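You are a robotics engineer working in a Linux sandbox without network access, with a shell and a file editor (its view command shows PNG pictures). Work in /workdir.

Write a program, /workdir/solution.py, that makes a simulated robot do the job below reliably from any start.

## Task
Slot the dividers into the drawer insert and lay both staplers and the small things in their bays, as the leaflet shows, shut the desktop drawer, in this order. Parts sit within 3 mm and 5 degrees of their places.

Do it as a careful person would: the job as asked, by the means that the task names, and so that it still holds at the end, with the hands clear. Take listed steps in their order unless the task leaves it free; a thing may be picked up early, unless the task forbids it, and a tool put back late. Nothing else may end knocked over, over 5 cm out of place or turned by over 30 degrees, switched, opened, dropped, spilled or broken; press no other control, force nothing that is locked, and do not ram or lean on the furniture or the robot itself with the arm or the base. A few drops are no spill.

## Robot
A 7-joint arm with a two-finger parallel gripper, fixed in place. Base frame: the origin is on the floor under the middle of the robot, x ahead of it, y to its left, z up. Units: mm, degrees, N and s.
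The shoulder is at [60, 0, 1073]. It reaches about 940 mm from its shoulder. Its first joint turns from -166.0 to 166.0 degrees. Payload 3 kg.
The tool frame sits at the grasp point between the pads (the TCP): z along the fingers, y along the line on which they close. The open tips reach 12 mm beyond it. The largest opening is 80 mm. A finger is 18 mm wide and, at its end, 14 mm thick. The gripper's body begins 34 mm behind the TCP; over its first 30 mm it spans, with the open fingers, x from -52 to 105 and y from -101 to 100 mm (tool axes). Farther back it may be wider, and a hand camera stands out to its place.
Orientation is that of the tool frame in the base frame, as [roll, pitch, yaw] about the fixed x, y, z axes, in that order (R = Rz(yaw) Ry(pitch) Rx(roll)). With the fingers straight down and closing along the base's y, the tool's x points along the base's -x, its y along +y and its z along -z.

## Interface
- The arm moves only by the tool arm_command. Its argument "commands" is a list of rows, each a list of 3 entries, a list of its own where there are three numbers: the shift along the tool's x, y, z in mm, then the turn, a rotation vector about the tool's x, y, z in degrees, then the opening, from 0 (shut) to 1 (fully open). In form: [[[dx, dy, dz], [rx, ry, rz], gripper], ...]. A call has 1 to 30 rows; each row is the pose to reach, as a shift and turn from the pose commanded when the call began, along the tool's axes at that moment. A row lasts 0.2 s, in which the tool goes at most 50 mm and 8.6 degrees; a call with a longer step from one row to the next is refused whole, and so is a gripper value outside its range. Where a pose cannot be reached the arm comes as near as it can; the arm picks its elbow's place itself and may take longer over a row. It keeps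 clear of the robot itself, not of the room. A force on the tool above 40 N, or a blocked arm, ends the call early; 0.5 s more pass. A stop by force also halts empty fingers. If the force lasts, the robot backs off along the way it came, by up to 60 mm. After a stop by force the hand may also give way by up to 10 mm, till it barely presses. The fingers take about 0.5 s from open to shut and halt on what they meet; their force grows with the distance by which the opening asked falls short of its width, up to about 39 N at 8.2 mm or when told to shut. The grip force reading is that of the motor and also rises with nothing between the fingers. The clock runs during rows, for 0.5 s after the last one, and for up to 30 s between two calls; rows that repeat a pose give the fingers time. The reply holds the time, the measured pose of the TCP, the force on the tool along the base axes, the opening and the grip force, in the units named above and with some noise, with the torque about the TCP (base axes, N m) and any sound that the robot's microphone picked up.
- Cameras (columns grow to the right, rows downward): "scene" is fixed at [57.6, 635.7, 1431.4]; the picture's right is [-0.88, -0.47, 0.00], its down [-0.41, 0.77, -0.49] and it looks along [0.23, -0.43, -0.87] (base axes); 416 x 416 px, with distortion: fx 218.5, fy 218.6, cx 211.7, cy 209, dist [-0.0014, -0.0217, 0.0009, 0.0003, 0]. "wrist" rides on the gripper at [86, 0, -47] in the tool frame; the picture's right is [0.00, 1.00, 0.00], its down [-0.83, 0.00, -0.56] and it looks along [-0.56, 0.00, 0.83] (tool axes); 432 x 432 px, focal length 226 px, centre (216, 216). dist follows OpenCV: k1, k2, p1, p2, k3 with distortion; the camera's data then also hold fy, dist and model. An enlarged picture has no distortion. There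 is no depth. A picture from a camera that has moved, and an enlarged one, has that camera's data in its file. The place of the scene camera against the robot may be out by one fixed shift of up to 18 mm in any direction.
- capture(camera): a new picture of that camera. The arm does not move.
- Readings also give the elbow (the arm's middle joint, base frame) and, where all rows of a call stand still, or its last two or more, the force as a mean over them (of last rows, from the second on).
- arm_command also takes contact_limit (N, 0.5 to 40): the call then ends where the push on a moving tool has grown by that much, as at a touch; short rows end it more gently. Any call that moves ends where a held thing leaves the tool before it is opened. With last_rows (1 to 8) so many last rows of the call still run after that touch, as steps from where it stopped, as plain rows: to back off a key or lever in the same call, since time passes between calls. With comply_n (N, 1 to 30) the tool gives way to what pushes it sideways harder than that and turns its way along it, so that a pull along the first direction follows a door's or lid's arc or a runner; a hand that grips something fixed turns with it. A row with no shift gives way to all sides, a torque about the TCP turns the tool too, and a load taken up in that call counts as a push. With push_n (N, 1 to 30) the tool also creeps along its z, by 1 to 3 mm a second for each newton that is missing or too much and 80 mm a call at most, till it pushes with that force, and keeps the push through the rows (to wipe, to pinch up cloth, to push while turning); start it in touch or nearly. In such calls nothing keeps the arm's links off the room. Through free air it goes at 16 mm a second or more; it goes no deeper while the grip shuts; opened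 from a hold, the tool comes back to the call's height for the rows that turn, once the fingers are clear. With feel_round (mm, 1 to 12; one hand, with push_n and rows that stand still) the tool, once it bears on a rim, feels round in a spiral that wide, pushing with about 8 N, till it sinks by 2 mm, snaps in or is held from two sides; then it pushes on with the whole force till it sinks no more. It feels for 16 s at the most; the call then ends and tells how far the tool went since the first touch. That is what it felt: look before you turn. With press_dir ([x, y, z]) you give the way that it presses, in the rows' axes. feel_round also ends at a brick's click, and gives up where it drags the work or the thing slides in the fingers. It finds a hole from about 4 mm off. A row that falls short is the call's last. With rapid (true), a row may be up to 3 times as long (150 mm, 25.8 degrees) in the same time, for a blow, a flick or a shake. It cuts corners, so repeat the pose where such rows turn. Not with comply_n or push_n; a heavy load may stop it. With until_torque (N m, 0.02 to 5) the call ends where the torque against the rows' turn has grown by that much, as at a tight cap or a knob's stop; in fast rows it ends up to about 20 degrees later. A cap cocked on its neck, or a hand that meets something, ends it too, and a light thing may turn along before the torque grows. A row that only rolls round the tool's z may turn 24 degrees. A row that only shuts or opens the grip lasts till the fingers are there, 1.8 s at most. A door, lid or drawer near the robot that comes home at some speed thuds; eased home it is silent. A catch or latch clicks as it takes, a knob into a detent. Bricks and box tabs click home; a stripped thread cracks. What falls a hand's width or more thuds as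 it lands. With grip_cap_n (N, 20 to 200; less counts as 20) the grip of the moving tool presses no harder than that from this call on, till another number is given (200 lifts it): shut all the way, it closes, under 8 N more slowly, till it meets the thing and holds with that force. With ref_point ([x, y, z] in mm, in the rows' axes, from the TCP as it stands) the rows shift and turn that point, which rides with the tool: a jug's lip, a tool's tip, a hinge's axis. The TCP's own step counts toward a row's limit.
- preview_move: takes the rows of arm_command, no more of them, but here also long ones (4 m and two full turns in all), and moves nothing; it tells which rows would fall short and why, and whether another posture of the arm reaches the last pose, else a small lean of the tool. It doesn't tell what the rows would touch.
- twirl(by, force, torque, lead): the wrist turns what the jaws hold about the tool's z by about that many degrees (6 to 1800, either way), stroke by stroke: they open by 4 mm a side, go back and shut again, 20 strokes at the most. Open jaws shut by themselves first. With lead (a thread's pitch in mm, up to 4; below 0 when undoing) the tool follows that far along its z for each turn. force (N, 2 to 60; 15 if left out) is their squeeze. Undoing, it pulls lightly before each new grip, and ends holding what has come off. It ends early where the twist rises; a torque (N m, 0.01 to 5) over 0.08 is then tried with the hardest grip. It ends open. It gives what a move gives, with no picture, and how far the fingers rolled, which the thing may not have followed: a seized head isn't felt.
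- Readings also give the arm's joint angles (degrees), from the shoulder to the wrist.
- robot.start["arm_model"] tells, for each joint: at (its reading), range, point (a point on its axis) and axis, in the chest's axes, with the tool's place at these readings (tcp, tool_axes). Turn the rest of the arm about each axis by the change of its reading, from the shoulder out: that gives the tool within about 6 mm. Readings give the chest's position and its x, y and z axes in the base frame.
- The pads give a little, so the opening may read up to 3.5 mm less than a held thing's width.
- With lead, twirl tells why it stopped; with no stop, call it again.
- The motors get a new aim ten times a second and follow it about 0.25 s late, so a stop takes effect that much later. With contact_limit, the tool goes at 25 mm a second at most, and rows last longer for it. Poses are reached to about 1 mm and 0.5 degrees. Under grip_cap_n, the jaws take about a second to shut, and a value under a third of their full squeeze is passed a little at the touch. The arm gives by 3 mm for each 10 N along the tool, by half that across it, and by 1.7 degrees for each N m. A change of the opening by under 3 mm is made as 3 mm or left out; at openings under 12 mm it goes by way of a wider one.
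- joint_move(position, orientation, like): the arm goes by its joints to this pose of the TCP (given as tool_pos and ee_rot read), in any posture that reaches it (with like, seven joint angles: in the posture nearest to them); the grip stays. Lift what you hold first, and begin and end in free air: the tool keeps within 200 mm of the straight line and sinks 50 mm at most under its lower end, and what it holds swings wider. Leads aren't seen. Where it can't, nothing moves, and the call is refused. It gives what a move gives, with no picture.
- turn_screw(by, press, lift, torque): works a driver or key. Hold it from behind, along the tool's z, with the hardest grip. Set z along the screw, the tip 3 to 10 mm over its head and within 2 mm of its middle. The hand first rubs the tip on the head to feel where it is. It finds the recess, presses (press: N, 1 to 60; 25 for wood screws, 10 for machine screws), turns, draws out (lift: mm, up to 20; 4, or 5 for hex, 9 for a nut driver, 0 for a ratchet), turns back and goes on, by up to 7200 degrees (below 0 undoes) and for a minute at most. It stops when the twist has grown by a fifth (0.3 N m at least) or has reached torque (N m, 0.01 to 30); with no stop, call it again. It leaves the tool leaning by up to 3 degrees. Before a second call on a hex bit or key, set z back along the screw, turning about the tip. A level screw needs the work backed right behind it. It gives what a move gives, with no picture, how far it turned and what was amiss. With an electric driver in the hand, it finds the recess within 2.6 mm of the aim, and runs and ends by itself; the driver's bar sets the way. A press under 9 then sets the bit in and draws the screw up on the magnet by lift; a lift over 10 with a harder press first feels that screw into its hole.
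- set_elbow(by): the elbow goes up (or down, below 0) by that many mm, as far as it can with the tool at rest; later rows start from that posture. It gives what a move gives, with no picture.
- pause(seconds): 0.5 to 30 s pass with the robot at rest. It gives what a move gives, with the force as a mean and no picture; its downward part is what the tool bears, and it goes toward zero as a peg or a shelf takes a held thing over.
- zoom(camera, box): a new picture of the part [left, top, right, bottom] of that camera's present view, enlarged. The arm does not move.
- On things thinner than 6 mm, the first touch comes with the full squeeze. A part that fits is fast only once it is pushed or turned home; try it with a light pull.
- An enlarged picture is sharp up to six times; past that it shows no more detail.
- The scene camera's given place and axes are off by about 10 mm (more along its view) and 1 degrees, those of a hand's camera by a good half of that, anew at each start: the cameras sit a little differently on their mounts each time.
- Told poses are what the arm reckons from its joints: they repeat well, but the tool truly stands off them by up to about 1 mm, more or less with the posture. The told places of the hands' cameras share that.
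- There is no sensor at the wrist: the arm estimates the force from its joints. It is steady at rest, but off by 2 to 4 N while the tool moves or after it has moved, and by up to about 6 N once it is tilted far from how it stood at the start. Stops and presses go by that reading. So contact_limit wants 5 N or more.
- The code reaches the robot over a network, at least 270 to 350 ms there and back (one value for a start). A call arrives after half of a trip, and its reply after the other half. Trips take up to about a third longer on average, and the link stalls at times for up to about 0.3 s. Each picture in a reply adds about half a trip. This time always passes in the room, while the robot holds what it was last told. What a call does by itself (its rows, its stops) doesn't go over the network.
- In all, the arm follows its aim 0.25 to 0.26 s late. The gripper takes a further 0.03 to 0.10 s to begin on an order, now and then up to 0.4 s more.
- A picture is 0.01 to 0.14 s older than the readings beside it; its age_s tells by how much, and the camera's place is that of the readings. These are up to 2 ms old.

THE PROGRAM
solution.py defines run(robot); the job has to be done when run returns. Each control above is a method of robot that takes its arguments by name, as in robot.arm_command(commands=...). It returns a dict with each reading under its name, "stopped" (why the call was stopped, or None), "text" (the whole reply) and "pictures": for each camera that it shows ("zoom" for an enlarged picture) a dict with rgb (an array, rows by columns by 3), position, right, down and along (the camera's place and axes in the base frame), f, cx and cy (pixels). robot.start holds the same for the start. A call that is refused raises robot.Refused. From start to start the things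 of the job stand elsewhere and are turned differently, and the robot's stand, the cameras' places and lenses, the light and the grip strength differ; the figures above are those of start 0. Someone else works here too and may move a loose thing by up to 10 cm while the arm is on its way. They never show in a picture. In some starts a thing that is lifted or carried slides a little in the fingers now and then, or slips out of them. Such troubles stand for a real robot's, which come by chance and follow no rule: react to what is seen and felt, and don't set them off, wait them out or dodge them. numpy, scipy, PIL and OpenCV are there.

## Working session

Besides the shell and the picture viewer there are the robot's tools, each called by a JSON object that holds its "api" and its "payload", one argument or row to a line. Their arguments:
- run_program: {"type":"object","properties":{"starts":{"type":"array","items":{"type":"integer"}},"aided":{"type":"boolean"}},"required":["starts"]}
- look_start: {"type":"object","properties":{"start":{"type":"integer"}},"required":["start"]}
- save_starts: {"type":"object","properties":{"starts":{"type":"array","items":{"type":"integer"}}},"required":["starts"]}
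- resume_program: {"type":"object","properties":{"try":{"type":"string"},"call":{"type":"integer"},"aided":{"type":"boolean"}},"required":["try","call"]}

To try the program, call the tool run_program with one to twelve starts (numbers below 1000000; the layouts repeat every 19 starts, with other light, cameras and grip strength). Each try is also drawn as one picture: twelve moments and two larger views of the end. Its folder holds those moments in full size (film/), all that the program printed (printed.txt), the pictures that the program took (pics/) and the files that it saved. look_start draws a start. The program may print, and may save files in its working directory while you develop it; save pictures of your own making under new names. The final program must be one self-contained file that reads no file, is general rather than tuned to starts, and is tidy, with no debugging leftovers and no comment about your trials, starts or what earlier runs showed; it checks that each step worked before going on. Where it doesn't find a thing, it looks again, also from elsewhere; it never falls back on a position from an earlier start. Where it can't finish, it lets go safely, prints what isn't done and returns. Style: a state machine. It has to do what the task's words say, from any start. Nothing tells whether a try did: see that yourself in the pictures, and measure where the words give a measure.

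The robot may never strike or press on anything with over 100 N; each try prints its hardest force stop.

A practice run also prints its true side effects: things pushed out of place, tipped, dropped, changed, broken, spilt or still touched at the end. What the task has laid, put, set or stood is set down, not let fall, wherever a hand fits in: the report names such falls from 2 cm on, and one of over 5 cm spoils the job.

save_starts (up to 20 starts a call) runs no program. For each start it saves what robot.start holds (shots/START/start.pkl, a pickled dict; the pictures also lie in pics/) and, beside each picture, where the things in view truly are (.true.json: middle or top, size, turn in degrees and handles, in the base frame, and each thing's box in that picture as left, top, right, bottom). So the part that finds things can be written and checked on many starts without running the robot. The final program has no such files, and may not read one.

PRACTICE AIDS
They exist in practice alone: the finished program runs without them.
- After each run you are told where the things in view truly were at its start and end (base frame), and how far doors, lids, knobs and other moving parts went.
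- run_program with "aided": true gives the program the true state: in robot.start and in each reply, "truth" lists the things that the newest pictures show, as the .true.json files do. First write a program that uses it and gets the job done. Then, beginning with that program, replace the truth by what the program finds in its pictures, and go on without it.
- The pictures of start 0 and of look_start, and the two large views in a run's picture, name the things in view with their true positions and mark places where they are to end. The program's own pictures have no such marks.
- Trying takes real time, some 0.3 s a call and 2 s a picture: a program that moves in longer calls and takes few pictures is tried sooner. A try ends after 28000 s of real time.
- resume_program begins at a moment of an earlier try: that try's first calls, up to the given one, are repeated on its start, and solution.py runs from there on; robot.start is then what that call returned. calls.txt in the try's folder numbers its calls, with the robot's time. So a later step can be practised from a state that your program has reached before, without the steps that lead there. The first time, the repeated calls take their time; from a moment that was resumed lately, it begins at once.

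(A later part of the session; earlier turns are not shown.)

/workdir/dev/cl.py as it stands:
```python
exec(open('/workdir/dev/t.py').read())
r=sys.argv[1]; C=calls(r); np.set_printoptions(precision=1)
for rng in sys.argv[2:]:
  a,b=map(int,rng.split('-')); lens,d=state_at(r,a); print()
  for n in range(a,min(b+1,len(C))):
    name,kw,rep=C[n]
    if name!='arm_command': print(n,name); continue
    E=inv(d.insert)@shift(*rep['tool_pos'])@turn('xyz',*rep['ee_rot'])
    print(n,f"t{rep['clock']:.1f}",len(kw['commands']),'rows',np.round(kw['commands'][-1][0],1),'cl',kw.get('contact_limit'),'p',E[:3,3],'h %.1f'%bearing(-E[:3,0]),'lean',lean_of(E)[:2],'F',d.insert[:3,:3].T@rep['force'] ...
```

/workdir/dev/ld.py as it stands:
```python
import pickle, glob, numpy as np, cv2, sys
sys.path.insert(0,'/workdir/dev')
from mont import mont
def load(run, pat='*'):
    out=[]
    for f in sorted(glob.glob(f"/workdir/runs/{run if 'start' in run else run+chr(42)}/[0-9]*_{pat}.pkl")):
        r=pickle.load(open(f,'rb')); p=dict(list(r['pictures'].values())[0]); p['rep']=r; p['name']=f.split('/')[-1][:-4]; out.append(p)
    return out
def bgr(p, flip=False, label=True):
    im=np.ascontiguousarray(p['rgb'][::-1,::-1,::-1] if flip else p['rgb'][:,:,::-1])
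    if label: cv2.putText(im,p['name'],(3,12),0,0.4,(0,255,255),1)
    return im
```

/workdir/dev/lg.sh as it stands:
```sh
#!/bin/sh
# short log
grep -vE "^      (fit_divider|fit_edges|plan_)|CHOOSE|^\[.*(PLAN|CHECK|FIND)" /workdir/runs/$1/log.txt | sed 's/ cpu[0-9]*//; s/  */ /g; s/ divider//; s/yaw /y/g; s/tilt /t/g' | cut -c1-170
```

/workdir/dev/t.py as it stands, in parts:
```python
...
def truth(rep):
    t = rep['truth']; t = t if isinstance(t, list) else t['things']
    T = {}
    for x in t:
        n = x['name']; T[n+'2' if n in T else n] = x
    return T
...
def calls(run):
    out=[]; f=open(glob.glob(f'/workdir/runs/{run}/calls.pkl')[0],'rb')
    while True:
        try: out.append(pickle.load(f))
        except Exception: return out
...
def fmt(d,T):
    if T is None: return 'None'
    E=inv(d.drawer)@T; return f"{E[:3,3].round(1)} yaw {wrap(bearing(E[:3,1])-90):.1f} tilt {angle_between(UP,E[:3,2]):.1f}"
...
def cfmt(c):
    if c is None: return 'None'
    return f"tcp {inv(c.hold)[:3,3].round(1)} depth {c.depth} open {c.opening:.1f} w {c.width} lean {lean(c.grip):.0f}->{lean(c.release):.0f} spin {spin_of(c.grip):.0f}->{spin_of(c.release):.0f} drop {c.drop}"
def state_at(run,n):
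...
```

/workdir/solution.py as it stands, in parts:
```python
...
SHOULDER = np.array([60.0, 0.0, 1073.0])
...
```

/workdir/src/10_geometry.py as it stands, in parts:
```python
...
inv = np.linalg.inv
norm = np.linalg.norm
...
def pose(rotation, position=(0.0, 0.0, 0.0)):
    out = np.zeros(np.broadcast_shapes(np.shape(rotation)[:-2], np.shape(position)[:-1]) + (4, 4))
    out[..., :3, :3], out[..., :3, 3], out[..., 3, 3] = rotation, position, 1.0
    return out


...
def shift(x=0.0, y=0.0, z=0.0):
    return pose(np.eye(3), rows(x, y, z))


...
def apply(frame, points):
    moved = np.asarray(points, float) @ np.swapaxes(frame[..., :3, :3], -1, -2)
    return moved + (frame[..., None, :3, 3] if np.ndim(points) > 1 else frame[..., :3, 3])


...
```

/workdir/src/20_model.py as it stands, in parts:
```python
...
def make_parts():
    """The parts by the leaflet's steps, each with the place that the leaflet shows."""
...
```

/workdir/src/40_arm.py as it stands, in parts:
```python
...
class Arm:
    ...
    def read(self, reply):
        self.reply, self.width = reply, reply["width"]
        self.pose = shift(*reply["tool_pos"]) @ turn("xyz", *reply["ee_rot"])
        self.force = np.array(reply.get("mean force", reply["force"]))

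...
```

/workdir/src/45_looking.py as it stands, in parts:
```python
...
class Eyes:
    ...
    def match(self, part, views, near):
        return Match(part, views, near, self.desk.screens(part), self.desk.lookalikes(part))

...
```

```bash
cd /workdir && cat > dev/ev.py <<'E'
exec(open('/workdir/dev/t.py').read())
import re
for pat in sys.argv[1:]:
  for path in sorted(glob.glob(f'/workdir/runs/{pat}*'),key=lambda p:int(p.split('start')[-1].split('_')[0])):
    r=path.split('/')[-1]; C=calls(r); log=open(path+'/log.txt').read()
    reps=[c[2] for c in C if c[2].get('pictures') and 'truth' in c[2]]
    out=[]
    if reps:
        rep=max(reps[-5:],key=lambda r:len(truth(r))); T=truth(rep); t=T.get('drawer insert')
        lens,d=state_at(r,10**6)
        if t:
            I=shift(*t['centre'][:2])@pose(d.insert[:3,:3])
            for p in make_parts():
                c=[x for x in T.values() if p.name.endswith(x['name'])]
                if not c: out.append('?'); continue
                e=min((apply(inv(I),x['centre'])-p.place[:3,3] for x in c),key=norm); out.append('%.1f'%norm(e))
    tr=[l for l in log.split('\n') if re.match(r'[A-Z]+ \(|The|Not done|Traceback',l)]
    print(r,'t%.0f'%[c[2]['clock'] for c in C if 'clock' in c[2]][-1],'OK' if 'All parts' in log else 'FAIL',' '.join(out),'| takes',log.count('] TAKE'),'nudges',log.count('] NUDGE'),'thuds',log.count('thud'))
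    last=None
    for l in tr:
        if l!=last: print('     ',l[:110])
        last=l
E
python3 dev/ev.py 021; dev/lg.sh 021_start19 | grep -v "^ hold" | cut -c1-140 | head -20;  dev/lg.sh 021_start24 | grep -v "^ hold" | cut -c1-140 | tail -n +27 | head -40
```

```text
021_start19 t597 FAIL 69.9 0.7 296.1 363.2 344.3 346.6 312.3 415.8 407.5 | takes 2 nudges 1 thuds 0
      SQUARE (first plain divider): it left the fingers
      There is no room to take the first plain divider as it lies.
      Not done: the first plain divider is not in its place; the notched divider is not in its place; the short divi
021_start22 t867 OK 1.3 0.6 0.8 0.6 0.6 1.1 1.1 0.6 0.9 | takes 9 nudges 1 thuds 1
021_start23 t842 OK 0.8 0.6 0.7 0.6 1.6 1.2 1.0 1.6 0.8 | takes 9 nudges 1 thuds 1
021_start24 t686 FAIL 1.2 0.6 0.8 138.7 343.6 344.2 308.2 421.1 406.2 | takes 13 nudges 0 thuds 1
      SQUARE (short divider): it left the fingers
      TAKE (short divider): the fingers closed to 8.6 mm instead of 4 mm
      TAKE (short divider): the fingers closed to 9.0 mm instead of 4 mm
      TAKE (short divider): the fingers closed to 11.3 mm instead of 4 mm
      TAKE (short divider): the fingers closed to 12.2 mm instead of 4 mm
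      TAKE (short divider): the fingers closed to 11.8 mm instead of 4 mm
      TAKE (short divider): the fingers closed to 11.3 mm instead of 4 mm
      TAKE (short divider): the fingers closed to 8.8 mm instead of 4 mm
      Not done: the short divider is not in its place; the red stapler is not in its place; the blue stapler is not 
021_start25 t806 OK 0.1 0.7 0.7 0.7 1.0 1.0 0.9 1.5 0.8 | takes 10 nudges 0 thuds 0
      TAKE (short divider): it left the fingers
021_start27 t1004 OK 0.3 0.7 0.7 0.8 0.7 0.6 1.1 1.5 0.5 | takes 10 nudges 1 thuds 0
      SLOT (short divider): the divider's end does not show where it should
[0 t0] SURVEY 
 insert [0. 0. 0.] y0.0 t0.0 | TRUE [ 0.9 0.4 776. ] y0.1 t0 [759.0, 793.0]
 mount [ 2.4 5.6 -9.4] [ 0.8 0.4 -0.4] gains [102.9 96.8 94. ] unit [-0.1 -0.8 0. ] y-0.0 t0.0
 seen [-325. -34.4 766. ] y-14.1 t0.1 | TRUE [-324.3 -34.2 766. ] y-13.9 t0 [748.0, 784.0] misfit [255.8 14.1]
 carry final True tcp in part [-0. -4.2 10.1] depth 20.0 open 20.0 w 4.0 lean 10 -> 10 spin 87 -> -59 drop 0
[26 t46] TAKE first plain
[32 t60] SQUARE first plain
 >> 33 stopped in row 6: the held thing left the tool; the commanded pose is now the measured one
SQUARE (first plain): it left the fingers
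[33 t62] RECOVER first plain
 insert [-0.1 -0.1 0. ] y-0.0 t0.0 | TRUE [ 0.9 0.4 776. ] y0.1 t0 [759.0, 793.0]
 seen [-354.4 -18.5 746.9] y-14.1 t73.6 | TRUE [-353.4 -18. 747. ] y166.1 t106 [740.0, 754.0] misfit [284.9 74.8]
 stroke False [-324.1 -26.1 763.4] y165.9 t180.0 -> [-377.4 -12.8 763.4] y165.9 t180.0
[56 t105] NUDGE first plain
 insert [-0.3 -0. 0. ] y-0.0 t0.0 | TRUE [ 0.9 0.4 776. ] y0.1 t0 [759.0, 793.0]
 seen [-361.8 -16.7 742.2] y166.0 t93.4 | TRUE [-361.1 -15.9 742. ] y166.1 t90 [740.0, 744.0] misfit [292.6 87.6]
There is no room to take the first plain as it lies.
 seen [-255.3 -51.9 765.7] y-14.1 t0.1 | TRUE [-255. -51. 766.] y-13.9 t0 [748.0, 784.0] misfit [258.7 14.1]
 carry final True tcp in part [-0. -3.2 10.3] depth 20.0 open 20.0 w 4.0 lean 15 -> 15 spin -90 -> -53 drop 0
[91 t211] TAKE second plain
 fit_held_end 0.19999999999964757 (0.0s)
 let go at [ 69.5 0.4 780.9] F [-1.3 1.8 3.9] w 4.0
 insert [ 1.1 -0. 0. ] y0.8 t0.0 | TRUE [ 1.3 0.3 776. ] y0.4 t0 [759.0, 793.0]
 seen [ 70.7 0.6 781.4] y1.0 t0.1 | TRUE [ 70.6 1. 781. ] y-179.6 t0 [763.0, 799.0] misfit [0.6 0.2]
 seen [-281.8 -31.4 766.2] y-4.1 t0.0 | TRUE [-281.9 -30.5 766. ] y-4.6 t0 [748.0, 784.0] misfit [356.2 85. ]
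 carry final True tcp in part [-0. -0. 20.] depth 10.0 open 20.0 w 4.0 lean 0 -> 0 spin -82 -> -135 drop 12
[147 t287] TAKE short
[153 t302] SQUARE short
 >> 155 heard: thud
 >> 155 stopped in row 4: the held thing left the tool; the commanded pose is now the measured one
SQUARE (short): it left the fingers
[155 t305] RECOVER short
 insert [1.1 0.2 0. ] y0.8 t0.0 | TRUE [ 1.3 0.3 776. ] y0.4 t0 [759.0, 793.0]
 seen [-234.9 -52.2 762. ] y-22.2 t90.0 | TRUE [-234.8 -51.5 762. ] y158.4 t90 [760.0, 764.0] misfit [312.7 107.7]
 carry final False tcp in part [-6. 28. -0.] depth 8.0 open 52.0 w 36.0 lean 0 -> 0 spin 84 -> 41 drop 6
[171 t333] TAKE short
[178 t355] LAY short
 let go at [ 0.3 99.7 851.8] F [-0.8 -1.1 0.3] w 35.1
 insert [1.2 0. 0. ] y0.8 t0.0 | TRUE [ 1.3 0.3 776. ] y0.4 t0 [759.0, 793.0]
 seen [ 0. 100.2 846. ] y-89.8 t90.0 | TRUE [ 0.2 100. 846. ] y89.4 t90 [844.0, 848.0] misfit [139. 90.]
 carry final True tcp in part [ 0. -0. 20.] depth 10.0 open 32.3 w 4.0 lean 40 -> 0 spin -141 -> -135 drop 12
[192 t383] TAKE short
TAKE (short): the fingers closed to 8.6 mm instead of 4 mm
[197 t400] RECOVER short
 insert [1.3 0. 0. ] y0.8 t0.0 | TRUE [ 1.3 0.3 776. ] y0.4 t0 [759.0, 793.0]
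 seen [ -0.1 107.4 846. ] y-89.0 t90.0 | TRUE [ -0.4 107.8 846. ] y89.4 t90 [844.0, 848.0] misfit [144.4 90. ]
 carry final True tcp in part [ 0. 0. 20.] depth 10.0 open 32.3 w 4.0 lean 40 -> 0 spin 40 -> 45 drop 12
[209 t423] TAKE short
TAKE (short): the fingers closed to 9.0 mm instead of 4 mm
[213 t434] RECOVER short
 insert [1.2 0.1 0. ] y0.8 t0.0 | TRUE [ 1.3 0.3 776. ] y0.4 t0 [759.0, 793.0]
 seen [ -1.1 113.9 846. ] y-89.1 t90.0 | TRUE [ -1. 114.2 846. ] y89.4 t90 [844.0, 848.0] misfit [149.6 90. ]
 carry final True tcp in part [ -0. -28. 20.] depth 10.0 open 32.3 w 4.0 lean 40 -> 0 spin -143 -> -138 drop 12
[225 t457] TAKE short
TAKE (short): the fingers closed to 11.3 mm instead of 4 mm
[230 t473] RECOVER short
 insert [0.9 0.2 0. ] y0.8 t0.0 | TRUE [ 1.3 0.3 776. ] y0.4 t0 [759.0, 793.0]
 seen [ -1.3 112.1 846. ] y-90.7 t90.0 | TRUE [ -1. 112.8 846. ] y89.4 t90 [844.0, 848.0] misfit [148.2 90. ]
 carry final True tcp in part [-0. -0. 20.] depth 10.0 open 32.3 w 4.0 lean 40 -> 0 spin -142 -> -135 drop 12
[242 t496] TAKE short
```

```bash
cd /workdir && ls dev; python3 dev/cl.py 021_start24 193-199; grep -n -i -B3 -A22 "cant\|lean" runs/017_start7/solution.py | tail -60 | cut -c1-190
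```

```text
ba.py
base.py
base2.py
cl.py
ed.py
ev.py
exp1.py
exp_full.py
exp_head.py
exp_head2.py
job.py
ld.py
lg.sh
mk.sh
mont.py
rec.py
sift_ba.py
slips.py
t.py
xsec.py

193 t390.9 14 rows [-11.2  13.9  46.3] cl None p [ 14.   81.5 952.2] h 79.1 lean [20.6 -0. ] F [1.3 0.  0.5] w 31.9 
194 t394.6 14 rows [26.7  9.1 37.2] cl None p [  0.2  72.4 908.6] h -0.8 lean [40.  -0.7] F [ 1.3 -0.2 -1.6] w 31.9 
195 t396.4 5 rows [  0.  -25.8  30.6] cl None p [  0.2  72.  868.8] h -0.7 lean [40.  -0.6] F [ 1.3 -0.5 -1.5] w 31.9 
196 t398.4 6 rows [ 0.  0. 22.] cl 8.0 p [  0.5  86.1 851.9] h -0.6 lean [40.  -0.5] F [ 0.3 -0.9 -1.5] w 31.9 
197 t399.9 2 rows [0. 0. 0.] cl None p [  0.2  87.4 859.6] h -0.7 lean [41.3 -0.5] F [ 0.8 -0.5 10. ] w 8.6 
198 t401.7 2 rows [0. 0. 0.] cl None p [  0.5  87.4 859.4] h -0.7 lean [41.3 -0.5] F [ 0.8 -0.4 -1.1] w 17.0 
199 t404.0 7 rows [  0.   0. -30.] cl None p [ -0.1  66.3 874.7] h -0.6 lean [40.2 -0.3] F [ 0.8 -0.3 -1.4] w 17.0 
621-    wrist = frames[..., :3, 3] - 207 * z - SHOULDER
622-    along = (wrist * z).sum(-1)
623-    across = np.sqrt(np.maximum((wrist ** 2).sum(-1) - along ** 2, 0))
624-    corners = apply(frames, [(106, 0, -60), (0, 103, -70), (0, -103, -70), (0, 0, -260)])
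625-    clear = norm((corners - SHOULDER)[..., :2], axis=-1).min(-1) > 215
626-    return (np.hypot(along, across - 88) < 708) & clear & (abs(spin_of(frames)) < 160)
627-
628-
629-def route(start, goal, step, swing):
630-    """Poses along the straight line, turning the way that the last joint allows, eased at both ends."""
631:    first, last = (np.r_[f[:3, 3], lean_of(f), spin_of(f) + azimuth(f[:3, 3]) + 40] for f in (start, goal))
632-    change = last - first
633-    count = max(1, math.ceil(max(norm(change[:3]) / step, (norm(change[3:6]) + abs(change[6])) / swing)))
634-    shares = np.r_[0.4, np.ones(count - 1), 0.45, 0.15] if count > 1 and step > 5 else np.ones(count)
635-    return [twist(row[:6]) @ down(row[6]) for row in first + np.outer(np.cumsum(shares) / shares.sum(), change)]
636-
637-
638-class Arm:
639-    """Drives the robot by absolute poses; aim is the pose that it was last told."""
640-
641-    def __init__(self, robot):
642-        self.robot, self.lens = robot, Lens()
643-        self.read(robot.start)
644-        self.aim, self.opening, self.landings, self.held_width = self.pose, self.width, 1, 0.0
645-
646-    def read(self, reply):
647-        self.reply, self.width = reply, reply["width"]
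648-        self.pose = shift(*reply["tool_pos"]) @ turn("xyz", reply["ee_rot"])
649-        self.force = np.array(reply.get("mean force", reply["force"]))
650-
651-    def send(self, poses, **options):
652-        steps = inv(self.aim) @ np.array(poses)
653-        rows = [[step[:3, 3].round(3).tolist(), rotvec(step).round(4).tolist(), self.opening / 80]
--
781-        low = RK @ shift(-32, 0, 749) @ turn('z', -90)
782-        f = low @ turn('x', -65) @ shift(0, -34, 2) @ turn('x', 90) @ down(180)
783-        a.move(shift(z=50) @ f); a.move(shift(z=-6) @ f, 5, touch=6); a.set_fingers(24); a.move(shift(z=70) @ a.aim, 15)
784:        p = state(name, 'leaning', RK)
785-        if slope == 65: three(p)
786-        x = apply(inv(RK), p)[0]
787-        scoop(RK @ shift(x+13.8, 0, 748) @ turn('z', -90), 34, slope, 4/math.cos(math.radians(slope-34))+12*math.tan(math.radians(slope-34))+6, 12)
788-        if a.width < 2: break
789-    f = D @ shift(0, 0, 797) @ turn('z', -60) @ turn('x', 15) @ down(180)
790-    a.move(shift(z=40) @ a.aim); a.move(shift(z=80) @ f); a.move(shift(z=-8) @ f, 5, touch=6); a.set_fingers(50); a.move(shift(z=80) @ a.aim, 15)
791-    p = state(name, 'flat')
792-    f = shift(*p[:2], 779) @ down(yaw); a.opening = 4
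793-    a.move(shift(z=20) @ f); a.move(shift(z=-5) @ f, 2, touch=6, settle=2); state(name, 'pressed')
794-    a.move(shift(z=-1) @ a.aim, 2, settle=2, bearing_on=True); state(name, 'pressed')
795-    a.move(shift(*(20*D[:3,0])) @ a.aim @ turn('z', -10), 4, 3, settle=2, bearing_on=True); state(name, 'dragged')
796-    a.move(shift(z=40) @ a.aim); p = state(name, 'after')
797-    f = shift(*p[:2], 775) @ down(yaw+38); a.opening = 50
798-    a.move(shift(z=30) @ f); a.move(shift(z=-4) @ f, 2, touch=5, settle=2); state(name, 'desk')
799-    a.move(shift(z=1) @ a.aim, 2, settle=2, bearing_on=True); a.set_fingers(0); state(name, 'width grip')
800-    a.move(shift(z=110) @ a.aim)
801-    for slope in (45, 60):
802-        if slope == 45:
803-            f = D @ shift(0, 101, 856) @ down(180)
804-            a.move(shift(z=30) @ f); state(name, 'over'); a.move(shift(z=-4) @ f, 2, touch=5, settle=2); a.set_fingers(46)
805-        else:
806-            a.move(shift(z=-25) @ shift(*(-8*u)) @ a.aim, 2, touch=5); a.set_fingers(24); a.move(shift(*(-6*u - 12*UP)) @ a.aim, 3); a.move(shift(*(-30*u)) @ a.aim)
```

```bash
cd /workdir && grep -n -A16 "def scoop" runs/017_start7/solution.py | cut -c1-190; sed -n 807,822p runs/017_start7/solution.py | cut -c1-190; tail -14 runs/017_start7/log.txt | cut -c1-170; cat > tmp/a.py <<'E'
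exec(open('/workdir/dev/t.py').read())
for r,n in (('021_start19',56),('021_start19',85),('020_start21',85)):
    lens,d=state_at(r,n); p=d.parts[0]; print(fmt(d,p.pose),'in rack',(inv(d.rack)@p.pose)[:3,3],'dist',norm((p.pose[:3,3]-SHOULDER)[:2]))
    for f in (plan_fitting,plan_parking,plan_push):
        t=time.time(); c=f(p,d); print(f.__name__,c if not isinstance(c,Carry) else cfmt(c),round(time.time()-t,1)) if not isinstance(c,Stroke) else print('stroke')
E
python3 tmp/a.py
```

```text
763:    def scoop(low, alpha, slope, opening, depth=12):
764-        # low: frame at the lower edge, x along the divider, -y toward the upper edge
765-        edge = apply(low @ turn('x', -alpha), (0, -36, 0))
766-        R = low @ turn('x', 90-slope) @ down(0); R[:3,3] = 0
767-        if abs(spin_of(shift(*edge) @ R)) > 90: R = R @ turn('z', 180)
768-        n = (low @ turn('x', -slope))[:3, 2]; z = R[:3, 2]
769-        S = shift(*(edge + (depth-12)*z + (opening/2-2)*n)) @ R
770-        F = shift(*(apply(low @ turn('x', -slope), (0, -36, 2)) + (depth-12)*z)) @ R
771-        a.opening = opening
772-        back = shift(*(-25*z - 4*n)) @ S
773-        a.move(shift(z=60) @ back)
774-        a.move(back); print('touch', a.move(S, 5, touch=8)); state(name, 'S')
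775-        a.set_fingers(0); state(name, 'closed')
776-        a.move(shift(z=25) @ a.aim, 8); state(name, f'SCOOP {alpha} {slope} lifted')
777-    name = 'plain divider'
778-    a.move(shift(*(SHOULDER + apply(turn('z', azimuth(c)), (450,0,50)))) @ down(azimuth(c), -8))
779-    pick(name)
        a.move(shift(z=40) @ a.aim, 15); p = state(name, 'station')
        if slope == 45: three(p)
        scoop(D @ shift(0, apply(inv(D), p)[1]+18, 844), 0, slope, 24 if slope == 45 else 36)
    a.move(D @ shift(0, 140, 900) @ down(180)); state(name, 'upright')
    a.move(shift(z=-35) @ a.aim, 3, touch=5); a.set_fingers(20); a.move(shift(z=50) @ a.aim, 10); state(name, 'free standing')
flat 12 TRUE [ -1.1   0.9 765. ] yaw 166.0 tilt 90 [763.0, 767.0] inhand [ -1.6  28.9 105.4] w 50.3 F [-0.5  1.2 -1.1] tcp [  0.1   0.2 874.3]
pressed 15 TRUE [ -0.4   1.6 765. ] yaw -165.0 tilt 90 [763.0, 767.0] inhand [-0.4 -1.4 13.6] w 4.8 F [ 0.5 -0.1  2.5] tcp [ -1.8   1.2 778.6]
pressed 17 TRUE [ -0.4   1.6 765. ] yaw 172.0 tilt 90 [763.0, 767.0] inhand [-0.4 -1.4 13.5] w 4.8 F [ 0.  -0.3  4.2] tcp [ -1.8   1.2 778.5]
dragged 19 TRUE [ 19.4   1.6 765. ] yaw -80.0 tilt 90 [763.0, 767.0] inhand [-0.1 -1.2 13.7] w 4.8 F [-1.4 -0.   3.6] tcp [ 18.3   1.4 778.7]
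after 21 TRUE [ 19.4   1.6 765. ] yaw -52.0 tilt 90 [763.0, 767.0] inhand [-1.4 -0.7 52.3] w 4.8 F [ 1.4 -0.5 -0.1] tcp [ 19.    0.1 817.3]
desk 24 TRUE [ 19.4   1.6 765. ] yaw -135.0 tilt 90 [763.0, 767.0] inhand [0.6 0.3 9.8] w 49.6 F [-0.1 -0.4  2.9] tcp [ 19.3   2.3 774.8]
width grip 27 TRUE [ 20.2   2.3 765. ] yaw 174.0 tilt 90 [763.0, 767.0] inhand [ 0.7 -1.  10.8] w 35.0 F [-0.4 -1.   1. ] tcp [ 19.    2.3 775.8]
over 30 TRUE [  0.4 101.3 876. ] yaw -143.0 tilt 90 [873.0, 878.0] inhand [ 1.1 -0.2 10.1] w 35.0 F [-0.2 -1.  -0.9] tcp [ -0.8 101.1 886.1]
station 34 TRUE [  1.1 102.  846. ] yaw -135.0 tilt 90 [844.0, 848.0] inhand [ 1.1 -1.2 50.9] w 45.9 F [-0.6  0.   0.1] tcp [  0.1 100.6 896.9]
three 40
  >> 42 out of reach, approached as far as the arm can: row 3 (row 3: joint 6 at its end (1 is at the should
[-354.4  -18.5  746.9] yaw -14.1 tilt 73.6 in rack [-86.58   8.5  746.85] dist 762.5516658822776
plan_fitting None 1.6
plan_parking None 2.8
stroke
[-361.8  -16.7  742.2] yaw 166.0 tilt 93.4 in rack [-94.08   7.99 742.2 ] dist 768.6904182310773
plan_fitting None 1.7
plan_parking None 3.9
plan_push None 15.4
[ 23.8   8.7 765. ] yaw 112.9 tilt 90.0 in rack [302.91  62.39 765.  ] dist 596.6617381005619
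plan_fitting None 3.1
plan_parking None 7.0
plan_push None 10.4
```

```bash
cd /workdir && for s in 22 23 27; do dev/lg.sh 021_start$s | grep -v "^ hold\|^ insert\|fit_thing" | grep -B3 -A1 "NUDGE\|thud\|does not show" | cut -c1-140; echo; done; dev/lg.sh 021_start22 | tail -6 | cut -c1-200; python3 dev/cl.py 021_start22 408-415
```

```text
 let go at [107.6 -45.6 790.7] F [0.2 0. 0.1] w 45.2
 seen [107.3 -46.4 772.5] y-0.8 t0.0 | TRUE [106.3 -46.9 772. ] y-179.5 t0 [763.0, 782.0] misfit [2.4 0. ]
 stroke True [107.3 -46.4 794. ] y-90.8 t180.0 -> [107.1 -48.8 794. ] y-90.8 t180.0
[298 t614] NUDGE orange tape roll
 seen [107.2 -48. 772.5] y-0.7 t0.0 | TRUE [106.3 -48.4 772. ] y-179.5 t0 [763.0, 782.0] misfit [0.7 0. ]
--
[383 t794] REVIEW 
 misfits [[0.4, 0.1], [0.1, 0.1], [0.5, 0.4], [0.7, 0.3], [0.7, 0.3], [0.3, 1.0], [0.1, 0.0], [1.7, 0.1], [1.2, 1.3]]
[404 t834] SHUT 
 >> 412 heard: thud
[413 t862] LEAVE 

 let go at [107.4 -45.4 790.4] F [2.1 0.3 1.9] w 47.3
 seen [107.3 -45.3 772.5] y-0.0 t0.0 | TRUE [107.3 -45.7 772. ] y117.1 t0 [763.0, 782.0] misfit [2.1 0. ]
 stroke True [107.3 -45.3 794. ] y-90.0 t180.0 -> [107.4 -47.5 794. ] y-90.0 t180.0
[309 t612] NUDGE orange tape roll
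 seen [107.3 -47. 772.5] y-0.0 t0.0 | TRUE [107.3 -47.1 772. ] y117.1 t0 [763.0, 782.0] misfit [0.4 0. ]
--
[389 t784] REVIEW 
 misfits [[0.3, 0.1], [0.5, 0.0], [0.7, 0.1], [0.9, 0.1], [1.9, 0.5], [1.7, 0.3], [1.1, 0.0], [0.7, 0.1], [1.9, 0.3]]
[404 t811] SHUT 
 >> 412 heard: thud
[413 t838] LEAVE 

 fit_held_end 11.000000000000512 (0.0s)
 fit_held_end 6.500000000000455 (0.0s)
 fit_held_end -16.299999999999876 (0.0s)
SLOT (short): the divider's end does not show where it should
[164 t328] RECOVER short
--
 fit_held_end 10.2000000000005 (0.0s)
 fit_held_end 6.500000000000455 (0.0s)
 fit_held_end -16.299999999999876 (0.0s)
SLOT (short): the divider's end does not show where it should
[178 t353] RECOVER short
--
 fit_held_end 10.600000000000506 (0.0s)
 fit_held_end -11.899999999999814 (0.0s)
 fit_held_end 11.100000000000506 (0.0s)
SLOT (short): the divider's end does not show where it should
[192 t379] RECOVER short
--
 fit_held_end -10.7000000000005 (0.0s)
 fit_held_end -7.100000000000449 (0.0s)
 fit_held_end 15.999999999999872 (0.0s)
SLOT (short): the divider's end does not show where it should
[221 t438] RECOVER short
--
 let go at [107.9 -45.9 793.6] F [ 0.1 -0.1 1.5] w 45.6
 seen [110.1 -45.8 772.5] y0.2 t0.0 | TRUE [109.9 -46.9 772. ] y180.0 t0 [763.0, 782.0] misfit [2.1 0. ]
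 stroke True [110.1 -45.8 794. ] y-89.8 t180.0 -> [109.1 -47.7 794. ] y-89.8 t180.0
[377 t754] NUDGE orange tape roll
 seen [109.2 -48.5 772.5] y0.1 t0.0 | TRUE [109.2 -49. 772. ] y-179.0 t0 [763.0, 782.0] misfit [0.8 0. ]

 fit_thing yellow staple refill support 0.44 share 0.75 free t0 level ratio 1.077 (0.0s)
 misfits [[0.4, 0.1], [0.1, 0.1], [0.5, 0.4], [0.7, 0.3], [0.7, 0.3], [0.3, 1.0], [0.1, 0.0], [1.7, 0.1], [1.2, 1.3]]
[404 t834] SHUT 
 >> 412 heard: thud
[413 t862] LEAVE 
All parts are in place and the drawer is shut.

408 t843.3 19 rows [-74.8  -0.   -0. ] cl 6 p [   0.  -126.9  829.5] h 90.8 lean [-0.   0.1] F [ 1.4 -2.4  0. ] w 0.0 stopped in row 6: the force on the tool chang
409 t847.9 19 rows [-94.4  -0.   -0. ] cl 28 p [ -1.3 -35.  829.8] h 91.1 lean [ 0. -0.] F [ -1.6 -11.3   2.7] w 0.0 
410 t852.4 18 rows [-89.4  -0.   -0. ] cl 28 p [ -3.3  54.5 829.8] h 91.1 lean [-0.1 -0. ] F [ -2.9 -10.8   1.5] w 0.0 
411 t856.3 15 rows [-11.8  -0.   -0. ] cl 18 p [ -3.4  66.1 829.7] h 91.1 lean [ 0. -0.] F [ -2.8 -11.3   2.2] w 0.0 
412 t860.2 15 rows [-10.2  -0.   -0. ] cl 18 p [ -3.3  72.8 829.6] h 91.1 lean [ 0. -0.] F [ -1.3 -22.7   4.7] w 0.0 
413 t862.2 6 rows [25.  0.  0.] cl None p [ -1.7  53.6 830.2] h 90.8 lean [ 0. -0.] F [-0.4 -1.3 -1.4] w 0.0 
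414 t864.7 8 rows [  0.   0. -30.] cl None p [ -1.2  53.9 860.4] h 90.8 lean [-0.   0.1] F [-0.7 -1.  -1.6] w 0.0 
415 t866.8 6 rows [   0.    0. -140.] cl None p [  -1.7   53.9 1000.2] h 90.8 lean [ 0. -0.] F [-0.4 -2.3  0.1] w 0.0 
```

```bash
cd /workdir && wc -l src/*.py && cat src/10_geometry.py src/20_model.py
```

```text
  135 src/10_geometry.py
  156 src/20_model.py
  477 src/30_vision.py
  147 src/40_arm.py
  253 src/45_looking.py
  209 src/50_planning.py
  291 src/60_job.py
 1668 total
import itertools
import math
from dataclasses import dataclass, field, replace
from enum import Enum, auto

import cv2
import numpy as np
from scipy.spatial import ConvexHull
from scipy.spatial.transform import Rotation

# ---------------------------------------------------------------------------------------
# Geometry. A pose is a 4x4 matrix; a box is the 4x4 matrix that maps the cube [-1, 1]^3
# onto it. Lengths are in mm, angles in degrees.
# ---------------------------------------------------------------------------------------

inv = np.linalg.inv
norm = np.linalg.norm
UP = np.array([0.0, 0.0, 1.0])
CUBE = np.array(list(itertools.product((-1.0, 1.0), repeat=3)))
NO_BOXES = np.zeros((0, 4, 4))


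def pose(rotation, position=(0.0, 0.0, 0.0)):
    out = np.zeros(np.broadcast_shapes(np.shape(rotation)[:-2], np.shape(position)[:-1]) + (4, 4))
    out[..., :3, :3], out[..., :3, 3], out[..., 3, 3] = rotation, position, 1.0
    return out


def rows(*columns):
    return np.stack(np.broadcast_arrays(*columns), axis=-1).astype(float)


def combinations(*choices):
    """One array for each argument; together they run through all combinations."""
    return [grid.ravel() for grid in np.meshgrid(*choices, indexing="ij")]


def shift(x=0.0, y=0.0, z=0.0):
    return pose(np.eye(3), rows(x, y, z))


def turn(axes, *angles):
    table = rows(*angles)
    rotation = Rotation.from_euler(axes, table.reshape(-1, len(axes)), degrees=True)
    return pose(rotation.as_matrix().reshape(table.shape[:-1] + (3, 3)))


def twist(values):
    """Poses from rows of shift and rotation vector."""
    values = np.array(values, float)
    return pose(Rotation.from_rotvec(values[..., 3:], degrees=True).as_matrix(), values[..., :3])


def rotvec(frame):
    return Rotation.from_matrix(frame[..., :3, :3]).as_rotvec(degrees=True)


def apply(frame, points):
    moved = np.asarray(points, float) @ np.swapaxes(frame[..., :3, :3], -1, -2)
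    return moved + (frame[..., None, :3, 3] if np.ndim(points) > 1 else frame[..., :3, 3])


def unit(vectors):
    return vectors / np.maximum(norm(vectors, axis=-1, keepdims=True), 1e-9)


def wrap(angle):
    return (angle + 180.0) % 360.0 - 180.0


def bearing(vector):
    return np.degrees(np.arctan2(vector[..., 1], vector[..., 0]))


def angle_between(a, b):
    return np.degrees(np.arccos(np.clip((unit(a) * unit(b)).sum(-1), -1.0, 1.0)))


def down(heading, pitch=0.0, roll=0.0):
    """Fingers down, camera looking towards heading; pitch swings the fingers that way."""
    return turn("ZXY", heading, roll, 180.0 - pitch)


def box(x0, x1, y0, y1, z0, z1):
    low, high = np.array([x0, y0, z0], float), np.array([x1, y1, z1], float)
    return pose(np.diag(abs(high - low) / 2), (low + high) / 2)


def block(x, y, z):
    return box(-x / 2, x / 2, -y / 2, y / 2, -z / 2, z / 2)


def bottoms(boxes):
    return boxes[..., 2, 3] - abs(boxes[..., 2, :3]).sum(-1)


def tops(boxes):
    return 2 * boxes[..., 2, 3] - bottoms(boxes)


def gaps(movers, fixed, far=8.0):
    """Distance (a lower bound, at most far; below 0 inside) of each mover to the fixed boxes."""
    flat = movers.reshape(-1, 4, 4)
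    out, low, radius = np.full(len(flat), far), bottoms(flat), norm(flat[:, :3, :3], axis=(1, 2))
    centres = flat[:, :3, 3].copy()
    for other in fixed:
        sides, half = unit(other[:3, :3].T), norm(other[:3, :3], axis=0)
        near = np.flatnonzero(low - tops(other) < out)
        outside = abs((centres[near] - other[:3, 3]) @ sides.T) - half
        keep = outside.max(1) - radius[near] < out[near]
        near = near[keep]
        rough = (outside[keep] - abs(sides @ flat[near, :3, :3]).sum(-1)).max(1)
        near, rough = near[rough < out[near]], rough[rough < out[near]]
        spans, apart = flat[near, :3, :3], centres[near] - other[:3, 3]
        own = unit(spans.transpose(0, 2, 1))
        crossed = np.cross(own[:, :, None], sides).reshape(-1, 9, 3) + 1e-6 * sides[0]
        axes = np.concatenate([own, unit(crossed)], axis=1)
        fine = (abs(axes @ apart[:, :, None])[..., 0] - abs(axes @ spans).sum(-1)
                - abs(axes @ other[:3, :3]).sum(-1)).max(1)
        out[near] = np.minimum(out[near], np.maximum(rough, fine))
    return out.reshape(movers.shape[:-2])


def hidden(eye, points, boxes, slack=1.5):
    """Which points lie behind one of the boxes as seen from eye."""
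    if not len(boxes):
        return np.zeros(len(points), bool)
    into = inv(boxes)
    start = apply(into, eye)[:, None]
    run = apply(into, points + slack * unit(eye - points)) - start + 1e-9
    first, second = (-1 - start) / run, (1 - start) / run
    enter, leave = np.minimum(first, second).max(-1), np.maximum(first, second).min(-1)
    return ((enter < leave) & (enter < 1) & (enter > 0)).any(0)


# ---------------------------------------------------------------------------------------
# The shapes of the hand, the furniture and the parts. Furniture frames have their origin on
# the floor, x to the right and y to the back.
# ---------------------------------------------------------------------------------------

TIP = 12.0
DESK_TOP, BASE_TOP, POST_TOP, FLOOR, RIM, UNIT_TOP = 740.0, 748.0, 760.0, 763.0, 793.0, 844.0
INNER_X, INNER_Y = 143.0, 93.0
SLOTS = (-72.0, -2.0, 70.0)
RACK_SLOTS = shift((-54, 18, 54, -18), (0, 0, 0, 1.4), BASE_TOP + 18)


def hand_boxes(opening):
    """Both pads, the rest of the fingers, then body, wrist and camera, in the tool frame."""
    layers = ((9.0, 14.5, -6.5, TIP), (10.0, 17.5, -11.0, -6.5),
              (10.5, 21.0, -17.0, -11.0), (10.5, 26.5, -34.0, -17.0))
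    fingers = [box(-wide, wide, side * opening / 2, side * (opening / 2 + thick), z0, z1)
               for wide, thick, z0, z1 in layers for side in (-1, 1)]
    return np.array(fingers + [
        box(-23, 23, -101, 101, -42, -34), box(-31, 31, -103, 103, -105, -42),
        box(-52, -28, -16, 16, -95, -34), box(-50, 50, -50, 50, -260, -105),
        box(70, 106, -24, 24, -80, -37)])


def walls(x, y, thick, z0, z1):
    return [b for s in (-1, 1) for b in (
        box(s * x, s * (x + thick), -y - thick, y + thick, z0, z1),
        box(-x, x, s * y, s * (y + thick), z0, z1))]


def loop(x0, x1, y0, y1, z):
    """Directed edges round a level rectangle that is lighter than what surrounds it."""
    corners = np.array([(x0, y0, z), (x1, y0, z), (x1, y1, z), (x0, y1, z)], float)
    return np.stack([corners, np.roll(corners, -1, 0)], axis=1)


DESK_BOXES = np.array([box(-900, 900, -400, 600, 600, DESK_TOP)])
WALL_BOXES = np.array([box(-700, -570, -1500, 700, 0, 2000)])
LEAFLET_BOXES = np.array([box(-300, 600, 380, 520, DESK_TOP, 1150)])
RACK_BOXES = np.array([box(-75, 75, -100, 100, DESK_TOP, BASE_TOP)] + [
    box(x - 7.3, x + 7.3, s * 42, s * 58, BASE_TOP, POST_TOP)
    for x in RACK_SLOTS[:, 0, 3] for s in (-1, 1)])
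UNIT_BOXES = np.array([box(-165, 165, 96, 320, DESK_TOP, UNIT_TOP)])
DRAWER_BOXES = np.array(walls(148, 98, 5, DESK_TOP, 796) + [
    box(-162, 162, -121, -105, DESK_TOP, 841), box(-56, 56, -146, -121, 796, 808)])
PALE_BOXES = np.array([*WALL_BOXES, *LEAFLET_BOXES, DRAWER_BOXES[-1],
                       *shift(0, 208) @ walls(158, 105, 9, DESK_TOP, UNIT_TOP),
                       *(box(s * 148, s * 158, -105, 96, 760, 796) for s in (-1, 1))])
INSERT_BOXES = np.array(
    walls(INNER_X, INNER_Y, 3, FLOOR, RIM) + [box(-146, 146, -96, 96, DESK_TOP, FLOOR)]
    + [box(x - 5.6, x + 5.6, s * 86, s * INNER_Y, FLOOR, RIM) for x in SLOTS for s in (-1, 1)]
    + [box(136, INNER_X, -5.6, 5.6, FLOOR, RIM)])


def solid(points):
    """Mesh of a convex body: for each edge its two ends and the normals to its left and right."""
    hull = ConvexHull(points)
    sides = {}
    for corners, normal in zip(hull.simplices, hull.equations[:, :3]):
        a, b, c = points[corners]
        order = corners if np.cross(b - a, c - a) @ normal > 0 else corners[::-1]
        sides.update({(i, j): normal for i, j in zip(order, np.roll(order, -1))})
    return np.array([(points[i], points[j], normal, sides[j, i]) for (i, j), normal in sides.items()
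                     if i < j and normal @ sides[j, i] < 0.99999])


def patch(corners):
    """Mesh of a flat patch of another colour; its corners run clockwise as seen from outside."""
    corners = np.array(corners, float)
    normal = unit(np.cross(corners[2] - corners[1], corners[1] - corners[0]))
    return np.array([(a, b, normal, np.zeros(3)) for a, b in zip(corners, np.roll(corners, -1, 0))])


def circle(radius, z, count):
    angles = np.arange(count) * 2 * math.pi / count
    return np.c_[radius * np.cos(angles), radius * np.sin(angles), np.full(count, z)]


def shell(sections, profile):
    """Points of a cover from cross-sections (y, half width, bottom, top) of one profile."""
    return np.array([(side * across * half, y, low + up * (high - low))
                     for y, half, low, high in sections for across, up in profile for side in (-1, 1)])


def prism(half, outline):
    return np.array([(side * half, y, z) for y, z in outline for side in (-1, 1)], float)


@dataclass(eq=False)
class Part:
    """A thing to fit, with x across, y along and z up from its middle.

    place is its goal in the insert's frame, twins are the turns that leave it the same, and the
    y axis of each of its pinches is a line on which the fingers may close.
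    """
    name: str
    step: int
    kind: str
    colour: str
    size: np.ndarray
    mesh: np.ndarray
    place: np.ndarray
    twins: np.ndarray
    pinches: tuple
    notch: tuple = None
    pose: np.ndarray = None
    placed: bool = False
    rounds: int = 0

    @property
    def box(self):
        return block(*self.size)


def make_parts():
    """The parts by the leaflet's steps, each with the place that the leaflet shows."""
    by_sides, by_ends, by_height = turn("z", 90), np.eye(4), turn("ZX", 90, 90)
    one_way, either_end = turn("z", [0]), turn("z", [0, 180])
    any_way = turn("xz", *combinations((0, 180), (0, 180)))
    all_round = turn("xz", *combinations((0, 180), range(0, 360, 30)))

    def divider(name, step, length, place, twins, notch=None):
        size = np.array([4.0, length, 36.0])
        return Part(name, step, "divider", "cream", size, solid(CUBE * size / 2),
                    shift(z=FLOOR + 18) @ place, twins, (by_sides, by_height), notch)

    def thing(name, step, kind, size, mesh, place, pinches, twins=one_way):
        return Part(name, step, kind, name.split()[0], np.array(size, float), mesh,
                    shift(z=FLOOR + size[2] / 2) @ place, twins, pinches)

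    cover = solid(shell(
        [(-76.5, 15, -4, 7), (-72.5, 15, -3, 13), (-33, 15.3, -0.3, 21), (18, 16, 3.5, 26.5),
         (58, 16.7, 7, 27.5), (67.7, 16.5, 9, 23.3), (72.5, 7.5, 10, 22)],
        [(1, 0), (1, 0.25), (0.9, 0.68), (0.6, 0.9), (0.2, 1)]))
    roll = np.concatenate([solid(np.vstack([circle(23.7, -9.7, 24), circle(23.7, 9.7, 24)])),
                           patch(circle(15, 9.7, 16)[::-1]), patch(circle(15, -9.7, 16))])
    wedge = solid(prism(13.3, [(-26, -16), (-26.5, 0.7), (24.7, 16.7), (26.3, -16)]))
    carton = np.concatenate([solid(CUBE * (18, 30.8, 10.7)), patch(
        [(-18, -30.8, 10.7), (-18, -8, 10.7), (18, -8, 10.7), (18, -30.8, 10.7)])])
    return [
        divider("first plain divider", 2, 185, shift(SLOTS[0]), any_way),
        divider("second plain divider", 2, 185, shift(SLOTS[1]), any_way),
        divider("notched divider", 3, 185, shift(SLOTS[2]), either_end, (0, 0, 11)),
        divider("short divider", 4, 142, shift(71.5) @ turn("z", -90), one_way, (0, -1.4, -11)),
        thing("red stapler", 5, "stapler", (34, 152, 51), cover, shift(-108.5) @ turn("z", 180),
              (by_sides, by_height)),
        thing("blue stapler", 5, "stapler", (34, 152, 51), cover, shift(-37) @ turn("z", 180),
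              (by_sides, by_height)),
        thing("orange tape roll", 6, "tape", (48, 48, 19), roll, shift(107.5, -47.5),
              (*turn("z", range(0, 180, 30)), by_height), all_round),
        thing("green staple remover", 6, "remover", (28, 54, 35), wedge, shift(34, 47.5),
              (by_sides, by_ends)),
        thing("yellow staple refill", 6, "refill", (36, 62, 22), carton, shift(34, -47.5),
              (by_sides, by_ends, by_height))]
```

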